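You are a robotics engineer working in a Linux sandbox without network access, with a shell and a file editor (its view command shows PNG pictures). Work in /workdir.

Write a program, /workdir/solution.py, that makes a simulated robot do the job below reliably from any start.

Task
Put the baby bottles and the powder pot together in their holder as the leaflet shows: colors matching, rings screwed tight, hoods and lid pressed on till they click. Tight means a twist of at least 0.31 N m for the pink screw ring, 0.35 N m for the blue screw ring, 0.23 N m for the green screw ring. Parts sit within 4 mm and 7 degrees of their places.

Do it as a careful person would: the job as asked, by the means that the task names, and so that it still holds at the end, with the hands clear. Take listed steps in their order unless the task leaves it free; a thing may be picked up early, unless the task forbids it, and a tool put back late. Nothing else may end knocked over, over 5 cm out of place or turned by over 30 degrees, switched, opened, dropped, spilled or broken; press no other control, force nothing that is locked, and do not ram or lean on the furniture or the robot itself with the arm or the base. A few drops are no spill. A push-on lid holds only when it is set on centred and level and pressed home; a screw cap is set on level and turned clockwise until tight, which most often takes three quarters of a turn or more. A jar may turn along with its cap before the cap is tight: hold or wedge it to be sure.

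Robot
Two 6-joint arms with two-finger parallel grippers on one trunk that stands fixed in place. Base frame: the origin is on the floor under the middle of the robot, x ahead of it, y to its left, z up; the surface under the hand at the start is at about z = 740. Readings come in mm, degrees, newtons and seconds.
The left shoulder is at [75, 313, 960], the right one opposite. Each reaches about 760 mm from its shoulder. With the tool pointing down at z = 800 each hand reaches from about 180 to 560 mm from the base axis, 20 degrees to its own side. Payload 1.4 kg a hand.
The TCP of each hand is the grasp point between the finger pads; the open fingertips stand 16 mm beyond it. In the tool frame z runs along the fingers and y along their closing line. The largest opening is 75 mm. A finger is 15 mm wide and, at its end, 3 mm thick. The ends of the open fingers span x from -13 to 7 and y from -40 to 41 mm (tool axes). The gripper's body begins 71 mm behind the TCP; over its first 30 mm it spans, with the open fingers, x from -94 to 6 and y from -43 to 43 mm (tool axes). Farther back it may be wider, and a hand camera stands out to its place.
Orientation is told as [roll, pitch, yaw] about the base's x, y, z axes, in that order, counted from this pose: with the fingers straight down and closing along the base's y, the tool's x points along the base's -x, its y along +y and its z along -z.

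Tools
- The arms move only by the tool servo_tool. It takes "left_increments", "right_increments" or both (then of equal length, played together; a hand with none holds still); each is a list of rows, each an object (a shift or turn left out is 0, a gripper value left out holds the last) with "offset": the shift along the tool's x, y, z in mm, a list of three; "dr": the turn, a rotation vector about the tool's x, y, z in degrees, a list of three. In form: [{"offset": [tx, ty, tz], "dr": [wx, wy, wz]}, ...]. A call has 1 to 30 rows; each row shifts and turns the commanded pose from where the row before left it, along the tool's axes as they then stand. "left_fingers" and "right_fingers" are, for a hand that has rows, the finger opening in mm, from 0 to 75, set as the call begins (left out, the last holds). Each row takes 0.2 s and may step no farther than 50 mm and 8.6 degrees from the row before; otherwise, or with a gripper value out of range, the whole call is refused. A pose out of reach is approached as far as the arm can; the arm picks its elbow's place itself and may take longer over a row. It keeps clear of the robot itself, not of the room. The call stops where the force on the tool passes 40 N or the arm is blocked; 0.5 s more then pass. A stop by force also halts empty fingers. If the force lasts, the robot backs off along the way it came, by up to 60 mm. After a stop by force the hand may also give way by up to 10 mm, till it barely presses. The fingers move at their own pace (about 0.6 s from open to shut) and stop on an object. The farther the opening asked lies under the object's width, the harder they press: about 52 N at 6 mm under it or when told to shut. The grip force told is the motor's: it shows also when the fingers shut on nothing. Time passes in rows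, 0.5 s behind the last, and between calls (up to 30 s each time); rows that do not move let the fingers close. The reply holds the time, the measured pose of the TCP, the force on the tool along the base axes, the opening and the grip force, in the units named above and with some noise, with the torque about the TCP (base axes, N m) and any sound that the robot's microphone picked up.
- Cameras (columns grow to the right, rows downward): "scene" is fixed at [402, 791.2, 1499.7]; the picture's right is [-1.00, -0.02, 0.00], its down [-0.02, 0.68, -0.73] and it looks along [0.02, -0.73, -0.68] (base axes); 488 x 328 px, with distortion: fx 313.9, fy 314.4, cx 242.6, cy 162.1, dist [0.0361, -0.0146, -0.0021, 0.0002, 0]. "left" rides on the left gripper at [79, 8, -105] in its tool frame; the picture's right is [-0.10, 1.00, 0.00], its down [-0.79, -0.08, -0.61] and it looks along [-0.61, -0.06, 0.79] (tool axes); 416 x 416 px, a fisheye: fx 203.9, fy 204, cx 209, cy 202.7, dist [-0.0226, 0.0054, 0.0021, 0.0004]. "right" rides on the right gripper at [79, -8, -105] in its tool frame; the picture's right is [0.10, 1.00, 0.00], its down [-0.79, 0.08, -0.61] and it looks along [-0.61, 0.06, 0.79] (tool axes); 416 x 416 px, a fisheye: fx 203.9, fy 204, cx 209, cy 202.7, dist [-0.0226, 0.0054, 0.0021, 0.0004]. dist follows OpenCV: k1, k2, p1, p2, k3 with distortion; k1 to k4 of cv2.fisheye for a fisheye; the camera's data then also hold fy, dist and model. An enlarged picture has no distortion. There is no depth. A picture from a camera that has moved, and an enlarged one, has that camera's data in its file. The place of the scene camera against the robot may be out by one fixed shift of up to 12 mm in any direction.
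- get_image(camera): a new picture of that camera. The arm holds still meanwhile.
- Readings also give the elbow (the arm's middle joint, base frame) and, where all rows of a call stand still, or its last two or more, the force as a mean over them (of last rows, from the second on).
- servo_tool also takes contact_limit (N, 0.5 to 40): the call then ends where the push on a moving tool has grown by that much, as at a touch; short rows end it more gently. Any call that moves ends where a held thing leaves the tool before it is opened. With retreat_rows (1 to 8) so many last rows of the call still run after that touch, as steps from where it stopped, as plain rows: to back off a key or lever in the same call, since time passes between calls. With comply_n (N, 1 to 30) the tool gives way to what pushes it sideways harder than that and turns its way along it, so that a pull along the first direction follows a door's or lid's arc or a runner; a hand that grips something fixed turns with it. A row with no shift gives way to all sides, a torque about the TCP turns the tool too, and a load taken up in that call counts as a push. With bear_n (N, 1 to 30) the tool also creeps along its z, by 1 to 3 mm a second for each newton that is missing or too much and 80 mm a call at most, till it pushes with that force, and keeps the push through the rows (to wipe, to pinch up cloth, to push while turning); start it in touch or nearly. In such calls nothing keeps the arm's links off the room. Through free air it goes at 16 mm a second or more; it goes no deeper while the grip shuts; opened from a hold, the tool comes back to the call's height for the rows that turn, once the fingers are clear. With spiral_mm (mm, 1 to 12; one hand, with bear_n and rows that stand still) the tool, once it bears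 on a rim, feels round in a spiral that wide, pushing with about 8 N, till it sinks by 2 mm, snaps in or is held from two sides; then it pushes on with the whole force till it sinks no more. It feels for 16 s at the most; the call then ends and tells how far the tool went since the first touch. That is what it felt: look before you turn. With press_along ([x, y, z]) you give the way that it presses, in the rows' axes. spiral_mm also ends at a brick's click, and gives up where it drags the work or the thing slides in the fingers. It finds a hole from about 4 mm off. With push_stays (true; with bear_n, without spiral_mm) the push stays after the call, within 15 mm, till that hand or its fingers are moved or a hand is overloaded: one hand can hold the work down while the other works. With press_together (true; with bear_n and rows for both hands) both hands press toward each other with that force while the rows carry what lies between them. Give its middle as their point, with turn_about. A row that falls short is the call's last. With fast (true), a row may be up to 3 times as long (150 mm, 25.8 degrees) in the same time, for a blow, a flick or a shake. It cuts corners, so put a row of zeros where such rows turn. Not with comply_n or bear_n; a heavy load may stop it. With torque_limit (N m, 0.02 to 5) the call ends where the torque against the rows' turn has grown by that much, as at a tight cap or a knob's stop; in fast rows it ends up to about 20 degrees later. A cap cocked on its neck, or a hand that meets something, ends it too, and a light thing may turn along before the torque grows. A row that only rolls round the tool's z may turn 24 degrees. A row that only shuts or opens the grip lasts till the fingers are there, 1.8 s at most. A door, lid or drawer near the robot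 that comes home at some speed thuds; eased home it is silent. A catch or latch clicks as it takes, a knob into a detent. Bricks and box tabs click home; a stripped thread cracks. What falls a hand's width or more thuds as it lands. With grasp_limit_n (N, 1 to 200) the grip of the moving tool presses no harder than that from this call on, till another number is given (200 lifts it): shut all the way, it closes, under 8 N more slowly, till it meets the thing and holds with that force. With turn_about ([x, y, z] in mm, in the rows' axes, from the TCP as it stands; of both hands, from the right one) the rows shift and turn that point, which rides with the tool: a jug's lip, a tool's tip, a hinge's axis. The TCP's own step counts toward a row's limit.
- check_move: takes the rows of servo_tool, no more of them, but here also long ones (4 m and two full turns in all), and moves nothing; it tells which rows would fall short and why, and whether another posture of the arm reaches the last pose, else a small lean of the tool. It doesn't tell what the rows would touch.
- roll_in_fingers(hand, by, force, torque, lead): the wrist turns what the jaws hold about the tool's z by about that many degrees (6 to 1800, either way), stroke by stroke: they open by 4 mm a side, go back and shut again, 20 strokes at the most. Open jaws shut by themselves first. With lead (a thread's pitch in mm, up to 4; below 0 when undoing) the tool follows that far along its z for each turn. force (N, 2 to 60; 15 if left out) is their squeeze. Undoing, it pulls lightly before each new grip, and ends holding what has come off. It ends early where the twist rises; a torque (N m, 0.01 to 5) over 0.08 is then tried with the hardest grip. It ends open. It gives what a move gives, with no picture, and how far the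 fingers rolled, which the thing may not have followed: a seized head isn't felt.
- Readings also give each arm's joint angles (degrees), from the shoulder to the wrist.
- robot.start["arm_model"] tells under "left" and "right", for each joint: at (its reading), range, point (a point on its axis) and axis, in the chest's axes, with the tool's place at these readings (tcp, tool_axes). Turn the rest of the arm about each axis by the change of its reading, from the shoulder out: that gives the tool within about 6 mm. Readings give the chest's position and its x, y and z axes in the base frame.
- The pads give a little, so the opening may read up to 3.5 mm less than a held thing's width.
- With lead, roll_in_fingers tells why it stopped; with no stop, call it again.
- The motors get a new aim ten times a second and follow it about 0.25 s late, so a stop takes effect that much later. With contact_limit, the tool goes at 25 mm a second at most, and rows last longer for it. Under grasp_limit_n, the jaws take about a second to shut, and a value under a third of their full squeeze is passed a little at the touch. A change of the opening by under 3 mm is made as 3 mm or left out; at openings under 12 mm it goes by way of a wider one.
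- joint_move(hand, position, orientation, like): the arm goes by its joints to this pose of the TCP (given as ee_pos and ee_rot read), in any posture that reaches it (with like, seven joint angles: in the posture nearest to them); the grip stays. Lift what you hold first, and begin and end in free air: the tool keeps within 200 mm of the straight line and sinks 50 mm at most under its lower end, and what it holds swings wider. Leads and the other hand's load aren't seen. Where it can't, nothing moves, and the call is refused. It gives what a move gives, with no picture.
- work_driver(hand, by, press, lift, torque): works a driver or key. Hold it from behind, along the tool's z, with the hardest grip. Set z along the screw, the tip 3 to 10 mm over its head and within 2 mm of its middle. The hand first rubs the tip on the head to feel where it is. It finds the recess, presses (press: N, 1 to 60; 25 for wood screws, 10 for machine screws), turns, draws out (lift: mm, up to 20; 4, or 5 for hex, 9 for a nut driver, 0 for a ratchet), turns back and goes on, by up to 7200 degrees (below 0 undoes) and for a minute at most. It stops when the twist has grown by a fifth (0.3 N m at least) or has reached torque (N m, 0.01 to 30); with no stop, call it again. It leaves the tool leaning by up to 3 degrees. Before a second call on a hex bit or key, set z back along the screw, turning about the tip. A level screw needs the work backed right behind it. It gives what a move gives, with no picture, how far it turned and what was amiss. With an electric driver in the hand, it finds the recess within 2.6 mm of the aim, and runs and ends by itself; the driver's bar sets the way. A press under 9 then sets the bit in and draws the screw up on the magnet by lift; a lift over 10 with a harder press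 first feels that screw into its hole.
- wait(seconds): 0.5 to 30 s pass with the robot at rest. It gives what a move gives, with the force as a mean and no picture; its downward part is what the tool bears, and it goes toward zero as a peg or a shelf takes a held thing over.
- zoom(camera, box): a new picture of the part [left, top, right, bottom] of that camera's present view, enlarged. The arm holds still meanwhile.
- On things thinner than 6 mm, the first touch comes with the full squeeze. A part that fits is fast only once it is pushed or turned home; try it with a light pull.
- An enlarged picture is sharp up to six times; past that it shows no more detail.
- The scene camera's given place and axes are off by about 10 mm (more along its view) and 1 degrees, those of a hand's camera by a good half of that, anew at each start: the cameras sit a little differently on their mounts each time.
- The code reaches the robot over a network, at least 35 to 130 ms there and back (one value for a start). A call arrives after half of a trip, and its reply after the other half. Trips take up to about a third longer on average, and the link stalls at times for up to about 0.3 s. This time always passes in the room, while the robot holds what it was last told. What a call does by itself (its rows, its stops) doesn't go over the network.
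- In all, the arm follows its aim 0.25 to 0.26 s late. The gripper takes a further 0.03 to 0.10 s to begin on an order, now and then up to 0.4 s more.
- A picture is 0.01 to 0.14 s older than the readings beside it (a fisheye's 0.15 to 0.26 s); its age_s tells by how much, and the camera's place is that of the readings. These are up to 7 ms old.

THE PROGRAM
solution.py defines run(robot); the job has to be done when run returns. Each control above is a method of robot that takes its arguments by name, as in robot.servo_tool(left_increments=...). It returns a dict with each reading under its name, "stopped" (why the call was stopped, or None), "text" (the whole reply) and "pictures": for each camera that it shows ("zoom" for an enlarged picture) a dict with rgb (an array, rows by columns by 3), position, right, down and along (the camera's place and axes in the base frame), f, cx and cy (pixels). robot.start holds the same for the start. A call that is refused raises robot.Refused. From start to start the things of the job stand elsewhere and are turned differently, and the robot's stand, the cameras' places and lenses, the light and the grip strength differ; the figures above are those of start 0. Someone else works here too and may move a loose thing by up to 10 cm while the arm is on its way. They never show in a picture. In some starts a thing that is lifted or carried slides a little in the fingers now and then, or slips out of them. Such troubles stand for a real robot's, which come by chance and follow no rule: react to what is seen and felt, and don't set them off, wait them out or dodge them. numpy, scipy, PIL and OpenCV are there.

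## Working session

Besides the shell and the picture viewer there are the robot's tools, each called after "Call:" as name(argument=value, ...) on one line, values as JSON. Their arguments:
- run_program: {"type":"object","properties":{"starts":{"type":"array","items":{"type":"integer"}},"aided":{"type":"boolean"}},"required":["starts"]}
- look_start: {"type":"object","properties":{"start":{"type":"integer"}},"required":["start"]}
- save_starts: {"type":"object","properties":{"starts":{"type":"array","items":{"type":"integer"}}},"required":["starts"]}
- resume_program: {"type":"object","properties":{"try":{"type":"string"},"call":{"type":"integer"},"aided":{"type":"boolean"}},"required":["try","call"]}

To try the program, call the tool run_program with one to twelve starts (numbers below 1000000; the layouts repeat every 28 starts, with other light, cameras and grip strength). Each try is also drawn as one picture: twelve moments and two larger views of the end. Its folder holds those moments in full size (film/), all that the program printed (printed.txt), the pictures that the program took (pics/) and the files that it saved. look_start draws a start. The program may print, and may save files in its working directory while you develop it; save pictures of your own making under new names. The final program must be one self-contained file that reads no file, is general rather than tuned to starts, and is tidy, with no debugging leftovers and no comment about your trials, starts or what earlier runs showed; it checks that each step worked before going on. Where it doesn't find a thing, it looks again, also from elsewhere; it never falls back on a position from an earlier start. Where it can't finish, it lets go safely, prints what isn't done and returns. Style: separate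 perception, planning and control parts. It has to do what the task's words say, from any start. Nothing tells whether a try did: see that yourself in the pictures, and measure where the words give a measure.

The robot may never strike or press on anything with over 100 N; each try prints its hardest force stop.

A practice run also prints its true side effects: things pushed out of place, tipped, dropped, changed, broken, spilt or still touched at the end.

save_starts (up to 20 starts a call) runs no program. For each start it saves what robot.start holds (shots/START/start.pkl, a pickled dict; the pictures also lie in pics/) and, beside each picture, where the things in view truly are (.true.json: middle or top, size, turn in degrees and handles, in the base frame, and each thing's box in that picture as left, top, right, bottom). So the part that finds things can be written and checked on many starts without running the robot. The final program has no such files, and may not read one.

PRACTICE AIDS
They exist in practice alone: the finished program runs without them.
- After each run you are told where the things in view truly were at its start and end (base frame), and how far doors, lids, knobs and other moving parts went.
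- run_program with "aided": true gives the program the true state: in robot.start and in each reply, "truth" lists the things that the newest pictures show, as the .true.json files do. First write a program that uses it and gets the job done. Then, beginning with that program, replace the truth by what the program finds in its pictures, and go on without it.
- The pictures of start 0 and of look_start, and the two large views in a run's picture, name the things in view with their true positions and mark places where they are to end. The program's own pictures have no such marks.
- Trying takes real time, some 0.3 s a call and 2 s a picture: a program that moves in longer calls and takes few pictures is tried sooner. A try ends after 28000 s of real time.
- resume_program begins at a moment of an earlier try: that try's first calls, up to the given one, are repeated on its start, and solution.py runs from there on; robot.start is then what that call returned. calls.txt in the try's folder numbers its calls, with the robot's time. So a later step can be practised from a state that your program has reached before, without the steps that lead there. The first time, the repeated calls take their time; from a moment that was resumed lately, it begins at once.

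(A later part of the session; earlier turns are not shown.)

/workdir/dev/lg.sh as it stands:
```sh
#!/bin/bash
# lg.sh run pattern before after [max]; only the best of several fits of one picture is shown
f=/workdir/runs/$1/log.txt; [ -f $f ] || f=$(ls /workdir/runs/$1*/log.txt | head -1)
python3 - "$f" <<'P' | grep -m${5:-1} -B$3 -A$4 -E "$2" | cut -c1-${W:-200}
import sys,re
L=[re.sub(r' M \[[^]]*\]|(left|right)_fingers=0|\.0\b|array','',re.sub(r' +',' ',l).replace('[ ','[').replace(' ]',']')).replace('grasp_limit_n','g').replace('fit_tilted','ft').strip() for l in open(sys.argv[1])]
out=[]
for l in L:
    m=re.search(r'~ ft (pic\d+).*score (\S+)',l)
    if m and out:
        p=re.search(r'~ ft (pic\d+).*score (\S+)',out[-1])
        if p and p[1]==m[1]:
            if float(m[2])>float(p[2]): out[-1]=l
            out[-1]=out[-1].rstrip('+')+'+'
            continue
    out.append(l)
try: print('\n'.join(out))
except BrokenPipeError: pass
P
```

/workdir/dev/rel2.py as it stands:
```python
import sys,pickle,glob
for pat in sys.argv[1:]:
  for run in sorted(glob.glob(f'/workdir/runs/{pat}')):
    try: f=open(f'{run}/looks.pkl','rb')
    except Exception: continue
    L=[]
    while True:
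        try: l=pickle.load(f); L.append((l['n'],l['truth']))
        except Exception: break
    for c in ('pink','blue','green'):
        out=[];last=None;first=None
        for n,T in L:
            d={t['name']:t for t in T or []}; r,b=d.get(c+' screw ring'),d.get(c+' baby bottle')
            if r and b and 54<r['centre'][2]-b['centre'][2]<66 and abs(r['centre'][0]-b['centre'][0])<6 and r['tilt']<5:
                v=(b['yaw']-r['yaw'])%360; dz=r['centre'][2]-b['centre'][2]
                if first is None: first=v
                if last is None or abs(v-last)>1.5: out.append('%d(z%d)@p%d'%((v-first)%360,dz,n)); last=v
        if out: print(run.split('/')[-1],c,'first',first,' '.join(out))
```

```bash
cd /workdir; cat src/b_models.py src/e_search.py
```

```text
# =============================================================================
# Models of the parts and of the gripper
# =============================================================================

def box(xs, ys, zs):
    return list(itertools.product(xs, ys, zs))


def along(corners, spacing):
    """Points about evenly spread along a polyline, with its direction at each."""
    corners = np.asarray(corners, float)
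    points, tangents = [], []
    for a, b in zip(corners, corners[1:]):
        count = max(1, int(round(length(b - a) / spacing)))
        points.append(a + np.outer((np.arange(count) + 0.5) / count, b - a))
        tangents.append(np.tile(unit(b - a), (count, 1)))
    return np.vstack(points), np.vstack(tangents)


class Shape:
    """A body of revolution. Its profile runs (radius, height) from the bottom, round the outside.

    painted lists the profile's segments that bear the part's colour (all, if left out), faint those on which it
    only shows from close by. The largest patch of that colour has its middle at the height mark and shows an area
    of about patch mm2; vivid tells how saturated it looks. bulk is the profile of what else must not be touched.
    soft is the width at which a part is gripped that gives in the fingers.
    """
    HALO = 50
    SWELL = 1.012   # colours bleed, so that a part looks a little wider than it is

    def __init__(self, profile, patch, mark, painted=None, faint=(), centre=None, bulk=(), vivid=1.0, soft=0.0):
        self.profile = np.array(profile, float) * [self.SWELL, 1.0]
        self.start, self.end = self.profile[:-1], self.profile[1:]
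        step = unit(self.end - self.start)
        self.normal = np.c_[step[:, 1], -step[:, 0]]
        count = len(self.start)
        self.painted = np.isin(np.arange(count), range(count) if painted is None else painted)
        self.faint = np.isin(np.arange(count), faint)
        self.radius, self.height = self.profile.max(0)
        self.middle, self.span = self.height / 2 * Z, np.hypot(self.radius, self.height / 2)
        self.patch, self.mark, self.vivid, self.soft = patch, mark * Z, vivid, soft
        self.centre = (self.height / 2 if centre is None else centre) * Z
        rim = np.vstack([along(line, 0.5)[0] for line in (profile, bulk) if len(line)])
        widths = np.full(int(self.height) + 2 * self.HALO, -1.0)
        np.maximum.at(widths, np.round(rim[:, 1]).astype(int) + self.HALO, rim[:, 0])
        self.reach = widths.max()
        self.distances = ndimage.distance_transform_edt(np.arange(self.reach + self.HALO) > widths[:, None] + 0.5)
        levels = np.flatnonzero(widths >= 0)
        levels = np.unique(np.r_[levels[::15], levels[-1], np.flatnonzero(widths == self.reach)[[0, -1]]])
        self.skin = np.vstack([widths[z] * direction(np.arange(0, 360, 30)) + (z - self.HALO) * Z for z in levels])

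    def distance(self, points):
        """About how far points in the shape's own frame lie from it."""
        z, r = points[..., 2] + self.HALO + 0.5, np.hypot(points[..., 0], points[..., 1]) + 0.5
        near_z, near_r = np.clip(z, 0, len(self.distances) - 1), np.minimum(r, self.distances.shape[1] - 1)
        return self.distances[near_z.astype(int), near_r.astype(int)] + np.maximum(np.abs(z - near_z), r - near_r)

    def hit(self, eye, rays):
        """For each ray from the eye: its multiple at the first hit (inf if none) and the segment."""
        (r0, z0), (r1, z1) = self.start.T, self.end.T
        level = z0 == z1
        slope = (r1 - r0) / np.where(level, 1.0, z1 - z0)
        rise = np.where(np.abs(rays[:, 2:]) < 1e-9, 1e-9, rays[:, 2:])
        at_eye = r0 + slope * (eye[2] - z0)
        a = np.sum(rays[:, :2] ** 2, 1)[:, None] - (slope * rise) ** 2
        b = (rays[:, :2] @ eye[:2])[:, None] - slope * rise * at_eye
        c = eye[:2] @ eye[:2] - at_eye ** 2
        root = np.sqrt(np.where(b * b - a * c >= 0, b * b - a * c, np.nan))
        a = np.where(np.abs(a) < 1e-12, 1e-12, a)
        t = np.stack([(-b - root) / a, (-b + root) / a])
        z = eye[2] + t * rise
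        t = np.where((t > 0) & ((z - z0) * (z - z1) <= 0), t, np.inf).min(0)
        plane = (z0 - eye[2]) / rise
        r = np.hypot(eye[0] + plane * rays[:, :1], eye[1] + plane * rays[:, 1:2])
        t = np.where(level, np.where((plane > 0) & ((r - r0) * (r - r1) <= 0), plane, np.inf), t)
        return t.min(1), t.argmin(1)

    def edges(self, eye, spacing):
        """Points and tangents of the rims and outlines that may show from the eye."""
        points, tangents = [], []
        for i in range(1, len(self.start)):
            r, z = self.profile[i]
            before, after = self.normal[i - 1], self.normal[i]
            ring = direction(np.linspace(0, 360, int(np.clip(6.3 * r / spacing, 8, 90)), endpoint=False))
            rim = r * ring + z * Z
            sight = eye - rim
            faces = [n[0] * np.sum(ring * sight, 1) + n[1] * sight[:, 2] > 0 for n in (before, after)]
            marked = before @ after < 0.75 or self.painted[i - 1] != self.painted[i]
            shows = (faces[0] != faces[1]) | (faces[0] & marked)
            points.append(rim[shows])
            tangents.append(np.cross(Z, ring[shows]))
        for a, b, n in zip(self.start, self.end, self.normal):
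            if n[0] < 0.05:
                continue
            cosine = (n[0] * a[0] + n[1] * (a[1] - eye[2])) / (n[0] * max(length(eye[:2]), 1e-6))
            count = int(min(length(b - a) / spacing, 30))
            if abs(cosine) < 1 and count:
                r, z = (a + np.outer((np.arange(count) + 0.5) / count, b - a)).T
                for sign in (-1, 1):
                    out = direction(heading(eye) + sign * np.degrees(np.arccos(cosine)))
                    points.append(np.outer(r, out) + np.outer(z, Z))
                    tangents.append(np.tile(unit((b - a)[0] * out + (b - a)[1] * Z), (count, 1)))
        return np.vstack(points), np.vstack(tangents)


# A feeder is a bottle with its vent, teat and ring on, once the ring is screwed down.
SHAPES = {
    "bottle": Shape([(0, 0), (24.4, 0), (25.9, 1.5), (25.9, 11.5), (26.1, 18.5), (26, 70.2), (26.1, 81.7),
                     (26, 85.5), (17.9, 98), (17.9, 112), (15.9, 112), (15.9, 98), (0, 98)],
                    560, 76, painted=[3, 5], centre=80, bulk=[(26, 0), (26, 92)], vivid=0.6),
    "pot": Shape([(0, 0), (24.5, 0), (26, 1.5), (26, 52), (21.8, 52), (21.8, 61), (18.6, 61), (18.6, 52),
                  (0, 52)], 3200, 32, centre=50),
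    "vent": Shape([(0, 0), (2.5, 0.6), (3.9, 3.3), (3.9, 79.3), (11.1, 79.3), (14.1, 85), (17, 85), (17, 90),
                   (8.55, 90), (8.55, 98.2), (7.2, 100.2), (0, 100.2)], 1050, 72, centre=87.5),
    "teat": Shape([(0, 0), (17.5, 0), (17.5, 2.5), (13.4, 2.5), (13.4, 12), (12.4, 15.7), (10, 19.5), (7, 23),
                   (5.5, 27), (5.1, 28.5), (5.6, 31.5), (3.5, 36), (0, 36)],
                  700, 11, painted=range(3, 12), faint=range(3), centre=8, soft=27.1),
    "ring": Shape([(19, 0), (26, 0), (26, 13.3), (21.9, 13.3), (21.9, 21.5), (14.3, 21.5), (14.3, 13.3),
                   (19, 13.3), (19, 0)], 1900, 11, centre=15),
    "feeder": Shape([(0, 0), (24.4, 0), (25.9, 1.5), (25.9, 11.5), (26.1, 18.5), (26, 70.2), (26.1, 81.7), (26, 85.5),
                     (17.9, 98), (17.9, 101.3), (26, 101.3), (26, 114.6), (21.9, 114.6), (21.9, 122.8), (13.4, 122.8),
                     (13.4, 129), (10, 136.5), (5.5, 144), (5.6, 148.5), (3.5, 153), (0, 153)],
                    1500, 112, painted=[3, 5, 9, 10, 11, 12, 13], centre=108, bulk=[(26, 0), (26, 110)], vivid=0.7),
    "hood": Shape([(0, 0), (26, 0), (25.4, 41), (23, 43), (12, 44.5), (0, 45)], 3000, 23, centre=30, soft=50.8),
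    "lid": Shape([(0, 0), (26, 0), (26, 11), (25, 12), (0, 12)], 2200, 6),
    "well": Shape([(27.2, 0), (32, 0), (32, 26), (30, 26), (27.2, 23.5), (27.2, 0)], 2200, 13, centre=20,
                  bulk=[(50, -8), (50, 0)]),
}
PLATE = 8.0
WELL_PITCH = 80.0
WELL_ORDER = ("pink", "blue", "green", "yellow")
WELL_OFFSETS = WELL_PITCH * (np.arange(4) - 1.5)
BOTTLE_COLOURS = WELL_ORDER[:3]
# The leaflet's order, and how high over its well's floor each part ends.
SEATS = {"pot": 0.0, "bottle": 0.0, "vent": 27.0, "teat": 117.0, "feeder": 0.0, "ring": 101.3, "lid": 52.0,
         "hood": 114.6}
STEPS = list(SEATS)
STACKS = {**dict.fromkeys(BOTTLE_COLOURS, ("bottle", "vent", "teat", "ring", "hood")), "yellow": ("pot", "lid")}
OWN_COLOURS = {"pot": "cream", "vent": "teal", "teat": "amber"}


def kit(stacks):
    """The kind and colour of each part that the stacks are made of."""
    return [(kind, OWN_COLOURS.get(kind, colour)) for colour, kinds in stacks.items() for kind in ("well", *kinds)]


KIT = kit(STACKS)


@dataclass(eq=False)
class Part:
    """A thing of the set. Its pose's z runs along its axis; well is the one that it sits in, once it does."""
    kind: str
    colour: str
    pose: np.ndarray
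    well: "Part" = None

    @property
    def shape(self):
        return SHAPES[self.kind]

    @property
    def foot(self):
        return self.pose[:3, 3]

    @property
    def centre(self):
        return apply(self.pose, self.shape.centre)

    @property
    def axis(self):
        return self.pose[:3, 2]

    @property
    def skin(self):
        return apply(self.pose, self.shape.skin)

    @property
    def name(self):
        return f"{self.colour} {self.kind}"

    @property
    def loose(self):
        return self.kind != "well" and self.well is None

    @property
    def frame(self):
        """The pose with its y level, and upright if it nearly is. A well keeps its x along the holder."""
        if self.axis[2] > 0.97:
            return pose(self.centre - self.shape.centre, about(2, heading(self.pose[:3, 0]) * (self.kind == "well")))
        return pose(self.foot, about(2, heading(self.axis)) @ about(1, angle_between(self.axis, Z)))

    def at(self, place, fixed=False):
        """A copy at another pose; a fixed one doesn't count as loose."""
        return Part(self.kind, self.colour, place, self.well or (self if fixed else None))

    def seated(self, well):
        return Part(self.kind, self.colour, pose(well.foot + SEATS[self.kind] * Z), well)


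class Block:
    """A convex body, given by its corners."""

    def __init__(self, corners):
        self.middle = np.mean(corners, 0)
        self.span = length(corners - self.middle).max()
        self.planes = np.unique(ConvexHull(corners).equations.round(6), axis=0)

    def hit(self, eye, rays):
        toward = rays @ self.planes[:, :3].T
        t = -(self.planes[:, :3] @ eye + self.planes[:, 3]) / np.where(np.abs(toward) < 1e-9, 1e-9, toward)
        enter, leave = np.where(toward < 0, t, -np.inf).max(1), np.where(toward >= 0, t, np.inf).min(1)
        return np.where((enter < leave) & (enter > 0), enter, np.inf), np.zeros(len(rays), int)


# One finger in tool axes, with y counted outward from its pad. The edges are those that its camera sees.
FINGER_EDGES = ([(-45.3, 1.9, -30), (-35.1, 1.2, -19), (-25, 0.5, -8), (-17.8, 0, 0), (-13.4, 0, 5), (-7.9, 0, 12)],
                [(7.5, 0.5, 13), (7.5, 2, 13)],
                [(7.5, 2.5, 11), (7.7, 3.5, 4), (7.4, 5, -3), (7.4, 6.7, -13), (8.3, 12, -28), (8.2, 18.3, -43)])
FINGER_PIECES = (box([-8, 8], [-0.3, 3], [14]) + box([-30, 8], [-0.3, 7.2], [-13]),
                 box([-30, 8], [0, 7.2], [-13]) + box([-96, 9], [1, 28], [-58, -72]) + box([-96], [1, 12], [-46]))
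PALM = (Block(box([-96, 10], [-48, 48], [-103, -62])), Block(box([-75, -12], [-32, 32], [-230, -100])))
FINGERTIP = 15.0
WIDEST = 75.0


def finger_points(points, opening):
    """Points of one finger as they lie on both fingers at an opening."""
    shifted_out = np.asarray(points, float) + opening / 2 * Y
    return np.vstack([shifted_out, shifted_out * [1, -1, 1]])


def gripper_blocks(opening):
    pieces = [half for piece in FINGER_PIECES for half in np.split(finger_points(piece, opening), 2)]
    return [Block(piece) for piece in pieces] + list(PALM)


# Sections of a finger as (z, lowest x, thickness).
FINGER_SECTIONS = ((FINGERTIP, -7, 2.5), (7, -12, 3), (-2, -19, 5), (-11, -28, 6.5), (-20, -36, 9), (-30, -45, 12),
                   (-35, -62, 14), (-40, -79, 17), (-46, -96, 20), (-58, -96, 28))


def body_distance(points):
    """About how far points lie from the robot's mast, from its deck and from the bases of its arms."""
    x, y, z = np.moveaxis(points, -1, 0)
    deck, base = np.stack([x - 176, z - 854]), np.stack([np.hypot(x - 60, np.abs(y) - 300) - 72, z - 1000])
    return np.min([x - 110] + [np.hypot(*np.maximum(d, 0)) + np.minimum(d.max(0), 0) for d in (deck, base)], 0)


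def gripper_balls(hand, opening):
    """Middles (tool axes) and radii of balls that together stand for the fingers, palm, wrist and camera."""
    finger = [(x, y, z) for z, low, thickness in FINGER_SECTIONS
              for x in np.linspace(low, 8, int((8 - low) / 13) + 2) for y in (0, thickness)]
    palm = box(np.linspace(-86, 0, 6), np.linspace(-38, 38, 5), [-72, -93])
    wrist = box([-44], [0], [-125, -166, -200])
    camera = [(x, 8 * SIDE[hand], -126) for x in (15, 35, 55)] + [(82, 8 * SIDE[hand], -122)]
    radii = 2 * len(finger) * [0] + len(palm) * [11] + len(wrist) * [38] + [14, 14, 14, 18]
    return np.vstack([finger_points(finger, opening), palm, wrist, camera]), np.array(radii, float)


# =============================================================================
# Perception: finding the parts
# =============================================================================

# The ways in which a part rests: the tilt of its axis and the height of its origin over the table.
USUAL_RESTS = {"well": [(0, PLATE)], "vent": [(81, 3.3), (0, 10)]}
FALLEN_RESTS = {"bottle": [(90, 25.8)], "pot": [(90, 26)], "hood": [(90, 26), (180, 45)], "teat": [(110, 16.4)],
                "ring": [(90, 26), (180, 21.5)], "lid": [(180, 12)], "feeder": [(90, 26)]}


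@dataclass
class Sighting:
    """A part as one picture shows it, in the camera's frame."""
    picture: Picture
    kind: str
    colour: str
    seen: np.ndarray
    score: float

    @property
    def part(self):
        return Part(self.kind, self.colour, self.picture.camera @ self.seen)


def resting_pose(spot, azimuth, tilt, height):
    return pose(flat(spot) + (TABLE + height) * Z, about(2, azimuth) @ about(1, tilt))


def patches(picture, part, view, thorough):
    """For each patch of the part's colour: its middle, or pixels all over it where it is larger than the part."""
    mask = ((picture.paint(part) > 0.5) & view).astype(np.uint8)
    _, labels, stats, middles = cv2.connectedComponentsWithStats(mask)
    for label in np.flatnonzero(stats[1:, cv2.CC_STAT_AREA] >= 12) + 1:
        pixel = picture.pixel_size(picture.on_level(middles[label], TABLE + 30))
        size = stats[label, cv2.CC_STAT_AREA] * pixel ** 2 / part.shape.patch
        seeds = middles[label][None][:int(0.2 < size < 2.6)]
        if size > 1.5 and thorough:
            step = int(12 / pixel) + 1
            seeds = np.vstack([seeds, step * np.argwhere(labels[::step, ::step] == label)[:, ::-1]])
        spots = picture.on_level(seeds, TABLE + 30)
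        yield seeds[(spots[:, 0] > 100) & (spots[:, 0] < 900) & (np.abs(spots[:, 1]) < 950)]


def guesses(picture, part, pixel, tilt, height):
    """The ways in which the part may rest at a tilt so that its colour shows at the pixel."""
    lying = 0 < tilt < 180
    for azimuth in range(0, 360, 15) if lying else [0]:
        rest = resting_pose(np.zeros(3), azimuth, tilt, height)
        mark = apply(rest, part.shape.mark)
        spot = picture.on_level(pixel, mark[2])
        bulge = 0.75 * part.shape.radius * (part.kind == "bottle" and not lying)
        yield part.at(shifted(rest, spot - mark + bulge * unit(flat(spot - picture.eye))))


def judge(picture, part, search, others=(), loose=6.0):
    """Fits a part near a guess and scores the fit from 0 to 1; loose tells how far its height may be off."""
    tilt = (3, 3, 10) if abs(part.axis[2]) < 0.9 else 0
    fit = fit_parts(picture, [part], search, (30, 30, loose), tilt, others)
    found = part.at(fit.motion @ part.pose)
    score = np.sqrt(fit.quality * overlap(picture, found, others)) * ramp(fit.share, 0.3, 0.7)
    return Sighting(picture, part.kind, part.colour, inverse(picture.camera) @ found.pose, float(score))


def detect(picture, wanted, known=(), thorough=False, fallen=False):
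    """All that looks like one of the wanted (kind, colour) pairs and is none of the known parts."""
    found, view = [], picture.open_view(known)
    for kind, colour in sorted(set(wanted)):
        part = Part(kind, colour, pose())
        rests = USUAL_RESTS.get(kind, [(0, 0)]) + fallen * FALLEN_RESTS.get(kind, [])
        for seeds, rest in itertools.product(patches(picture, part, view, thorough), rests):
            if 0 < rest[0] < 180 and len(seeds) > 8:
                seeds = seeds[::len(seeds) // 8]
            rough = [(overlap(picture, guess), guess) for seed in seeds for guess in guesses(picture, part, seed, *rest)]
            rough.sort(key=lambda item: -item[0])
            found += [judge(picture, guess, 14.0, known) for score, guess in rough[:1 + 3 * thorough] if score > 0.12]
    return [sighting for sighting in found if sighting.score > 0.3]


def calibrate(pictures, tracks):
    """Adjusts the arm models so that all sightings of each part agree, and tells where the parts' centres lie."""
    models = list(dict.fromkeys(picture.model for picture in pictures))
    sightings = [sighting for track in tracks for sighting in track]
    owner = np.repeat(np.arange(len(tracks)), [len(track) for track in tracks])
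    hands = np.array([s.picture.model.hand for s in sightings])
    q, slack = (np.array([getattr(s.picture, key) for s in sightings]) for key in ("q", "slack"))
    seen = np.array([apply(s.seen, SHAPES[s.kind].centre) for s in sightings])
    distance = length(seen)[:, None]
    doubt = np.array([[2.0 if s.kind in ("teat", "vent", "well") else 1.0] for s in sightings])
    spots = np.array([np.median([s.part.centre for s in track], 0) for track in tracks])
    kinds = [track[0].kind for track in tracks]
    levels = np.array([TABLE + SHAPES[kind].centre[2] + PLATE * (kind == "well") for kind in kinds])
    loose = np.array([100.0 if kind == "vent" else 0.5 for kind in kinds])
    size = len(ArmModel.USUAL)
    known = {}

    def cameras(model, terms):
        if (model.hand, terms.tobytes()) not in known:
            model.errors = model.USUAL + model.SPREAD * terms
            known[model.hand, terms.tobytes()] = model.tool(q, slack) @ model.mount * (hands == model.hand)[:, None, None]
        return known[model.hand, terms.tobytes()]

    def misfit(x):
        terms, centres = x[:len(models) * size], spots + x[len(models) * size:].reshape(-1, 3)
        camera = sum(cameras(model, own) for model, own in zip(models, terms.reshape(-1, size)))
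        expected = apply(inverse(camera), centres[owner][:, None])[:, 0]
        across = (unit(expected) - unit(seen)) * distance / (0.5 + 0.0015 * distance) / np.sqrt(doubt)
        deep = (length(expected)[:, None] / distance - 1) / (0.025 * doubt ** 2)
        return np.concatenate([across.ravel(), deep.ravel(), (centres[:, 2] - levels) / loose, terms])

    x = np.concatenate([(m.errors - m.USUAL) / m.SPREAD for m in models] + [np.zeros(spots.size)])
    for loss, scale in (("soft_l1", 3.0), ("cauchy", 2.5)):
        x = least_squares(misfit, x, loss=loss, f_scale=scale, max_nfev=25, ftol=1e-4).x
        known.clear()
    for model, terms in zip(models, x[:len(models) * size].reshape(-1, size)):
        model.errors = model.USUAL + model.SPREAD * terms
    for picture in pictures:
        picture.locate()
    return spots + x[len(models) * size:].reshape(-1, 3)


def gather(sightings, wanted, radius):
    """The best supported place for each wanted part, as lists of sightings; no two share a place."""
    centres = np.array([s.part.centre for s in sightings]).reshape(-1, 3)
    groups = []
    for seed, centre in zip(sightings, centres):
        near = [s for s, gap in zip(sightings, length(flat(centres - centre)))
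                if gap < radius and (s.kind, s.colour) == (seed.kind, seed.colour)]
        groups.append(list({id(s.picture): s for s in sorted(near, key=lambda s: s.score)}.values()))
    groups.sort(key=lambda group: -sum(s.score ** 4 for s in group))
    tracks, missing, taken = [], list(wanted), []
    for group in groups:
        centre = np.median([s.part.centre for s in group], 0)
        if (group[0].kind, group[0].colour) in missing and all(length(flat(centre - t)) > 28 for t in taken):
            missing.remove((group[0].kind, group[0].colour))
            tracks.append(group)
            taken.append(centre)
    return tracks


def merged(track, centre=None):
    """One part out of its sightings."""
    parts = [sighting.part for sighting in track]
    weights = np.array([s.score ** 4 / length(s.seen[:3, 3]) ** 2 for s in track])
    axes = np.array([part.axis for part in parts])
    leader = max(axes, key=lambda axis: weights[angle_between(axes, axis) < 20].sum())
    weights = weights * (angle_between(axes, leader) < 20)
    axis = unit(weights @ axes) if leader[2] < 0.9 else Z
    centre = weights @ np.array([part.centre for part in parts]) / weights.sum() if centre is None else centre
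    return parts[0].at(pose(centre - parts[0].shape.centre[2] * axis, align(Z, axis)))


def holder_wells(middle, azimuth):
    return [Part("well", colour, resting_pose(middle + offset * direction(azimuth), azimuth, 0, PLATE))
            for colour, offset in zip(WELL_ORDER, WELL_OFFSETS)]


def holder_through(wells):
    """All wells of the holder, from two or more of them that agree; none if there are no such."""
    for count in (4, 3, 2):
        for some in itertools.combinations(wells, count):
            offsets = np.array([WELL_OFFSETS[WELL_ORDER.index(well.colour)] for well in some])
            feet = np.array([flat(well.foot) for well in some])
            azimuth = heading((offsets - offsets.mean()) @ feet)
            middles = feet - np.outer(offsets, direction(azimuth))
            if np.ptp(offsets) > 0 and length(middles - middles.mean(0)).max() < 7:
                return holder_wells(middles.mean(0), azimuth)
    return []


def cross_check(pictures, parts, known=()):
    """Sightings of the parts in all the pictures that should show them."""
    sightings = [judge(picture, part, 5.0, [*known, *(p for p in parts if length(p.centre - part.centre) > 40)], 1.5)
                 for part in parts for picture in pictures
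                 if length(part.centre - picture.eye) < 620 and picture.sees(part.centre)]
    return [sighting for sighting in sightings if sighting.score > 0.42]


def seek(pictures, wanted, known, fallen):
    """Those of the wanted parts on which two or more of the pictures agree."""
    sightings = [s for picture in pictures for s in detect(picture, wanted, known, True, fallen)]
    leads = [merged(track) for track in gather(sightings, 4 * wanted, 16.0)]
    sightings = [sighting for lead in leads for sighting in cross_check(pictures, [lead], known)]
    return [merged(track) for track in gather(sightings, wanted, 16.0) if len(track) > 1]


def lacking(parts, stacks=STACKS):
    wanted = kit(stacks)
    for part in parts:
        wanted.remove((part.kind, part.colour))
    return wanted


def take_stock(pictures):
    """Calibrates the arms on the survey's pictures and tells where the parts are."""
    for model in {picture.model for picture in pictures}:
        model.tint = wood_tint([picture for picture in pictures if picture.model is model])
    sightings = [sighting for picture in pictures for sighting in detect(picture, KIT)]
    single = [item for item in KIT if KIT.count(item) == 1]
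    for wanted, radius, least in ((single, 60.0, 0.55), (KIT, 20.0, 0.5)):
        tracks = gather([s for s in sightings if s.score > least], wanted, radius)
        calibrate(pictures, [track for track in tracks if len(track) > 1])
    leads = [merged(track) for track in gather(sightings, KIT + 2 * [("teat", "amber")], 16.0)]
    tracks = [track for track in gather(cross_check(pictures, leads), KIT, 16.0) if len(track) > 1]
    parts = [merged(track, centre) for track, centre in zip(tracks, calibrate(pictures, tracks))]
    parts = holder_through([p for p in parts if p.kind == "well"]) + [p for p in parts if p.kind != "well"]
    return parts + seek(pictures, lacking(parts), parts, False)
```

```bash
cd /workdir; grep -hE "TW rel|TRUE (before|after)" runs/052_start3/log.txt runs/052_start20/log.txt | cut -c1-150; python3 dev/rel2.py '052*'
```

```text
 972.7 #557    TRUE before ring [394.0, -46.0, 926.0] tilt 44/44 yaw 107.0/166.0 rel 59.0
 976.6 #559      TW rel 6.0 torque 0.50 helper -0.42 push 14.8 moved [-2.  1. -0.] 51.2 None
 978.6 #560      TW rel 10.8 torque 0.53 helper -0.43 push 18.3 moved [-1.  1. -2.] 51.4 None
 978.6 #561    TRUE after ring [394.0, -46.0, 923.0] tilt 44/44 yaw 94.0/165.0 rel 71.0
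1278.0 #728    TRUE before ring [390.0, -30.0, 928.0] tilt 43/43 yaw -173.0/-158.0 rel 15.0
1282.0 #730      TW rel 6.6 torque 0.38 helper -0.38 push 19.1 moved [-2.  2.  1.] 50.8 None
1284.0 #731      TW rel 11.6 torque 0.52 helper -0.50 push 17.3 moved [-2.  2. -1.] 50.6 None
1286.0 #732      TW rel 15.7 torque 0.69 helper -0.60 push 18.0 moved [-1.  2. -1.] 50.4 None
1286.0 #733    TRUE after ring [389.0, -28.0, 927.0] tilt 43/43 yaw 175.0/-162.0 rel 23.0
1530.9 #856    TRUE before ring [384.0, -31.0, 920.0] tilt 43/43 yaw 18.0/16.0 rel 358.0
1534.8 #858      TW rel 6.4 torque 0.50 helper -0.50 push 16.9 moved [-2. -1. -0.] 50.4 None
1536.8 #859      TW rel 11.3 torque 0.71 helper -0.65 push 21.0 moved [-2. -0.  1.] 50.4 None
1536.8 #860    TRUE after ring [383.0, -31.0, 920.0] tilt 42/42 yaw 11.0/16.0 rel 5.0
 684.6 #395    TRUE before ring [335.0, -45.0, 929.0] tilt 44/44 yaw 177.0/-124.0 rel 59.0
 688.4 #397      TW rel 6.6 torque 0.56 helper -0.56 push 18.3 moved [-2.  0.  1.] 51.2 None
 690.3 #398      TW rel 11.9 torque 0.53 helper -0.54 push 19.0 moved [-3.  1.  0.] 51.2 None
 692.3 #399      TW rel 16.4 torque 0.72 helper -0.72 push 17.3 moved [-3.  0.  0.] 51.2 None
 692.3 #400    TRUE after ring [332.0, -46.0, 929.0] tilt 44/44 yaw 165.0/-125.0 rel 70.0
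 882.8 #496    TRUE before ring [335.0, -44.0, 925.0] tilt 44/44 yaw -103.0/-50.0 rel 53.0
 886.6 #498      TW rel 6.2 torque 0.22 helper -0.22 push 20.8 moved [-2.  1.  1.] 50.6 None
 888.5 #499      TW rel 10.9 torque 0.45 helper -0.39 push 21.7 moved [-2.  2. -1.] 50.6 None
 890.5 #500      TW rel 15.0 torque 0.51 helper -0.52 push 17.1 moved [-4.  1.  0.] 50.6 None
 890.5 #501    TRUE after ring [332.0, -45.0, 925.0] tilt 44/43 yaw -125.0/-56.0 rel 69.0
1111.2 #616    TRUE before ring [338.0, -43.0, 929.0] tilt 44/44 yaw -20.0/-76.0 rel 304.0
1115.0 #618      TW rel 5.7 torque 0.66 helper -0.61 push 21.8 moved [-2.  2.  1.] 50.6 None
1115.0 #619    TRUE after ring [337.0, -42.0, 928.0] tilt 44/44 yaw -24.0/-76.0 rel 308.0
052_start20 pink first 68.0 0(z62)@p165 231(z56)@p168 237(z56)@p173
052_start20 blue first 190.0 0(z62)@p123 230(z56)@p126 246(z56)@p131
052_start20 green first 179.0 0(z62)@p142 234(z56)@p145 243(z56)@p150
052_start3 pink first 148.0 0(z62)@p199 231(z56)@p202 243(z56)@p207
052_start3 blue first 125.0 0(z62)@p222 231(z56)@p225 243(z56)@p230
052_start3 green first 194.0 0(z62)@p162 233(z56)@p165 242(z56)@p170
052_start4 pink first 2.0 0(z62)@p198 233(z56)@p201 248(z57)@p206
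052_start4 blue first 42.0 0(z62)@p160 230(z56)@p163 243(z56)@p168
052_start4 green first 100.0 0(z62)@p179 233(z56)@p182 243(z56)@p187
```

```bash
cd /workdir; grep -n -B3 -A14 "spiral" src_051/i_control.py src_051/j_job.py | head -120; W=170 dev/lg.sh 052_start20 "does not sit right" 22 3 2>/dev/null
```

```text
src_051/j_job.py-311-        if touch:
src_051/j_job.py-312-            arm.bear(5, 6 * [pose()])
src_051/j_job.py-313-            if (arm.tool @ hold.inside)[2, 3] > seat[2] + 4:
src_051/j_job.py:314:                arm.bear(8, 4 * [pose()], spiral_mm=4)
src_051/j_job.py-315-        else:
src_051/j_job.py-316-            self.look_at_held(arm)
src_051/j_job.py-317-        there = arm.tool @ hold.inside
src_051/j_job.py-318-        return there[2, 3] - seat[2] < handling.leeway and angle_between(there[:3, 2], Z) < 12
src_051/j_job.py-319-
src_051/j_job.py-320-    def clicked(self, heard):
src_051/j_job.py-321-        """Whether there has been a click since that many sounds were heard."""
src_051/j_job.py-322-        return any("snap" in sound or "click" in sound for sound in self.body.sounds[heard:])
src_051/j_job.py-323-
src_051/j_job.py-324-    def press(self, arm, heard):
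src_051/j_job.py-325-        """Presses down ever harder, till there is a click; tells if there was one."""
src_051/j_job.py-326-        for force in (16, 24, 30, 30):
src_051/j_job.py-327-            if not self.clicked(heard):
src_051/j_job.py-328-                arm.bear(force, 9 * [pose()])
475.9 #280 is_down False
475.9 #280 lowered [1.4 1.1 8.2]
477.3 #281 sight_seat R pink well@[388.3 -86.1 768.]/0
479 #283 look_at_held R
479 #284 ~ ft pic104 amber teat@[415.2 -40.4 916.1]/7 d[0.3 1.5 -2.8] score 0.72 [rubber teat [418, -41, 928] yaw 107 tilt 0 z[910, 946]]
479 #284 look_at_held -> None inside [2.1 0.4 24.2] axis [-33. 1. -95.]
479 #285 ~ fit_parts pic105 ['bottle', 'vent'] Fit q0.76 s0.95 d[-0.3 0.9 2.6]
479 #285 ~ overlap vent 0.91
479 #285 sight_seat -> T[385.4 -90.4 891.1] yaw 59 lean 19
479 #285 lower_on R pink well@[388.3 -86.1 768.]/0 T[385.4 -90.4 891.1] yaw 59 lean 19 0.00
483.4 #288 ~ ft pic106 amber teat@[386.4 -84.6 889.5]/1 d[0.1 -0. -0.3] score 0.78 [rubber teat [388, -87, 901] yaw 107 tilt 8 z[880, 922]]
483.4 #288 ~ fit_parts pic106 ['bottle', 'vent'] Fit q0.90 s0.54 d[0.5 0.4 -0.5]
483.4 #288 GATE pic106 teat prior [387.98, -85.13, 867.57] d [0.5 0.4 -0.5]
486.8 #290 centre [2.2 0. -14.4] -> [-1.5 -1.1 -15.1] 2
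488.6 #291 look_at_held R
488.6 #292 ~ ft pic107 amber teat@[392.6 -80.6 875.9]/5 d[0.9 2.3 -2.9] score 0.69 [rubber teat [393, -85, 891] yaw 107 tilt 6 z[870, 911]]
488.6 #292 look_at_held -> None inside [1.7 0.6 27.7] axis [-42. 1. -91.]
488.6 #292 lower_on -> [388.5 -84.7 867.1]
488.6 #292 is_down True
488.6 #292 lowered [3.8 3.4 0.8]
491.5 #294 inspect R amber teat@[388.3 -86.1 873.]/0 [388.5 -84.7 867.1]
491.5 #295 ~ ft pic108 amber teat@[382.3 -83.8 880.2]/22 d[-3.6 -0.6 -0.3] score 0.79 [rubber teat [382, -84, 888] yaw 104 tilt 22 z[863, 912]]+
491.5 #295 MISHAP it does not sit right
491.5 #295 MISHAP it does not sit right
491.5 #295 let_go
491.5 #295 === step, cpu 136
```

```bash
cd /workdir; grep -n -A14 "def bear" src_051/i_control.py; grep -h "spiral" runs/04[5-9]*/log.txt runs/05[01]*/log.txt | cut -c1-330 | head -12
```

```text
148:    def bear(self, force, steps, way=None, **options):
149-        """Makes steps while the tool pushes, straight down or along a way in tool axes; tells why it stopped."""
150-        way = -self.tool[2, :3] if way is None else way
151-        return self.body.play({self.hand: steps}, bear_n=force, press_along=way.tolist(), **options)
152-
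153-    def picture(self):
154-        return Picture(self.body.call("get_image", camera=self.hand)["pictures"][self.hand], self)
155-
156-    def enlarged(self, region):
157-        return self.body.call("zoom", camera=self.hand, box=region)["pictures"]["zoom"]
158-
159-    def close_up(self, parts, margin):
160-        return Picture(self.enlarged(framing(self.lens, self.tool @ self.model.mount, parts, margin)), self)
161-
162-
 813.5 #459      . r 4 bear_n=8 spiral_mm=4 T[383.4 -85.7 876.1] yaw -29 lean 30 F [-1.13, 0.26, 7.43] M [0.01, 0.0, 0.01] w 50.2  stopped in row 4 (right hand): it sank and bears again, or is held fro {'the right tool went since the first touch': [-4.0, -3.4, -11.0]}
1176.1 #638      . r 4 bear_n=8 spiral_mm=4 T[471.3 -65.7 904.8] yaw 41 lean 33 F [-1.37, -0.85, 8.49] M [0.05, 0.13, 0.04] w 50.9   {'the right tool went since the first touch': [0.7, 0.7, -1.3]}
1205.2 #649      . r 4 bear_n=8 spiral_mm=4 T[473.9 -66.8 901.3] yaw 40 lean 32 F [-2.18, -1.14, 8.61] M [-0.05, 0.23, -0.02] w 50.9   {'the right tool went since the first touch': [0.3, 1.5, -1.6]}
1500.4 #849      . l 4 bear_n=8 spiral_mm=4 T[433.1 -25.1 903.5] yaw -19 lean 24 F [-0.22, -0.34, 8.16] M [0.29, 0.03, 0.01] w 51.0   {'the left tool went since the first touch': [4.5, -1.0, -1.5]}
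 515.3 #290      . l 4 bear_n=8 spiral_mm=4 T[394.4 177.7 816.2] yaw 5 lean 60 F [-3.45, 1.02, 8.26] M [0.18, -0.02, 0.04] w 50.4   {'the left tool went since the first touch': [-1.3, 1.0, -1.5]}
1512.8 #849      . l 4 bear_n=8 spiral_mm=4 T[374.  -92.9 896. ] yaw -43 lean 21 F [0.73, -0.94, 5.69] M [0.04, 0.02, 0.0] w 50.9  stopped in row 4 (left hand): it sank and bears again, or is held from {'the left tool went since the first touch': [-0.2, 1.0, -7.5]}
1041.8 #566      . r 4 bear_n=8 spiral_mm=4 T[ 381.1 -325.1  821.1] yaw -120 lean -13 F [-1.38, -1.05, 7.1] M [0.01, 0.0, -0.03] w 50.9  stopped in row 4 (right hand): it sank and bears again, or is held fro {'the right tool went since the first touch': [-0.9, 0.2, -6.0]}
 264.6 #137      . l 4 bear_n=8 spiral_mm=4 T[ 314.1 -140.9  825. ] yaw -34 lean 17 F [-0.36, -0.4, 8.2] M [0.11, -0.13, 0.02] w 51.2   {'the left tool went since the first touch': [0.4, -0.4, 1.1]}
 815.1 #473      . r 4 bear_n=8 spiral_mm=4 T[302.9 -62.  882.9] yaw 9 lean -1 F [0.38, -0.3, 8.91] M [-0.09, -0.16, -0.02] w 50.0   {'the right tool went since the first touch': [0.0, -0.1, -0.2]}
1352.9 #743      . l 4 bear_n=8 spiral_mm=4 T[303.4 -60.4 899. ] yaw 16 lean 11 F [-0.1, 0.44, 8.48] M [0.11, 0.11, -0.04] w 50.0   {'the left tool went since the first touch': [0.9, 0.2, 0.5]}
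1430.5 #748      . r 4 bear_n=8 spiral_mm=4 T[ 467.2 -230.4  894.9] yaw 59 lean 9 F [1.09, 0.37, 7.65] M [-0.02, 0.03, 0.0] w 49.9  stopped in row 4 (right hand): it sank and bears again, or is held fro {'the right tool went since the first touch': [-0.9, -1.2, -7.3]}
1481.7 #773      . r 4 bear_n=8 spiral_mm=4 T[471.7 -66.6 900.2] yaw 41 lean 33 F [-0.23, 0.38, 7.68] M [0.04, 0.02, -0.01] w 50.4  stopped in row 4 (right hand): it sank and bears again, or is held fro {'the right tool went since the first touch': [-1.5, 0.4, -6.6]}
```

```bash
cd /workdir; grep -h "is_down False" -A1 runs/05[12]*/log.txt | grep lowered | cut -c1-100; grep -c "is_down True" runs/052*/log.txt; grep -h "MISHAP" runs/052*/log.txt | uniq | cut -c1-100
```

```text
 475.9 #280      lowered [1.4 1.1 8.2]
1274.4 #716      lowered [ 1.6 -3.4  8.7]
 750.8 #434      lowered [-0.2  0.5  6.3]
 764.7 #447      lowered [-1.2 -1.3  6.8]
 776.0 #458      lowered [-2.   0.2  5.1]
1036.2 #598      lowered [ 1.5  1.7 12.8]
1055.6 #612      lowered [ 1.9  1.4 13.3]
1074.7 #626      lowered [ 3.4  4.7 13.4]
1091.2 #638      lowered [1.9 3.3 9.7]
1597.5 #901      lowered [ 0.3 -8.3 10. ]
runs/052_start20/log.txt:21
runs/052_start3/log.txt:20
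runs/052_start4/log.txt:20
 491.5 #295      MISHAP it does not sit right
 491.5 #295    MISHAP it does not sit right
 231.7 #122    MISHAP it slipped out of the fingers
 691.7 #396    MISHAP the fingers did not get hold of it
1094.7 #640    MISHAP it does not go into its place
 195.7 #118    MISHAP it is not where it was seen before
 370.0 #204    MISHAP it is not where it was seen before
 549.6 #295    MISHAP the hand does not get to it
 564.9 #307    MISHAP the hand does not get to it
 603.1 #319    MISHAP the hand does not get to it
 640.9 #331    MISHAP the hand does not get to it
```

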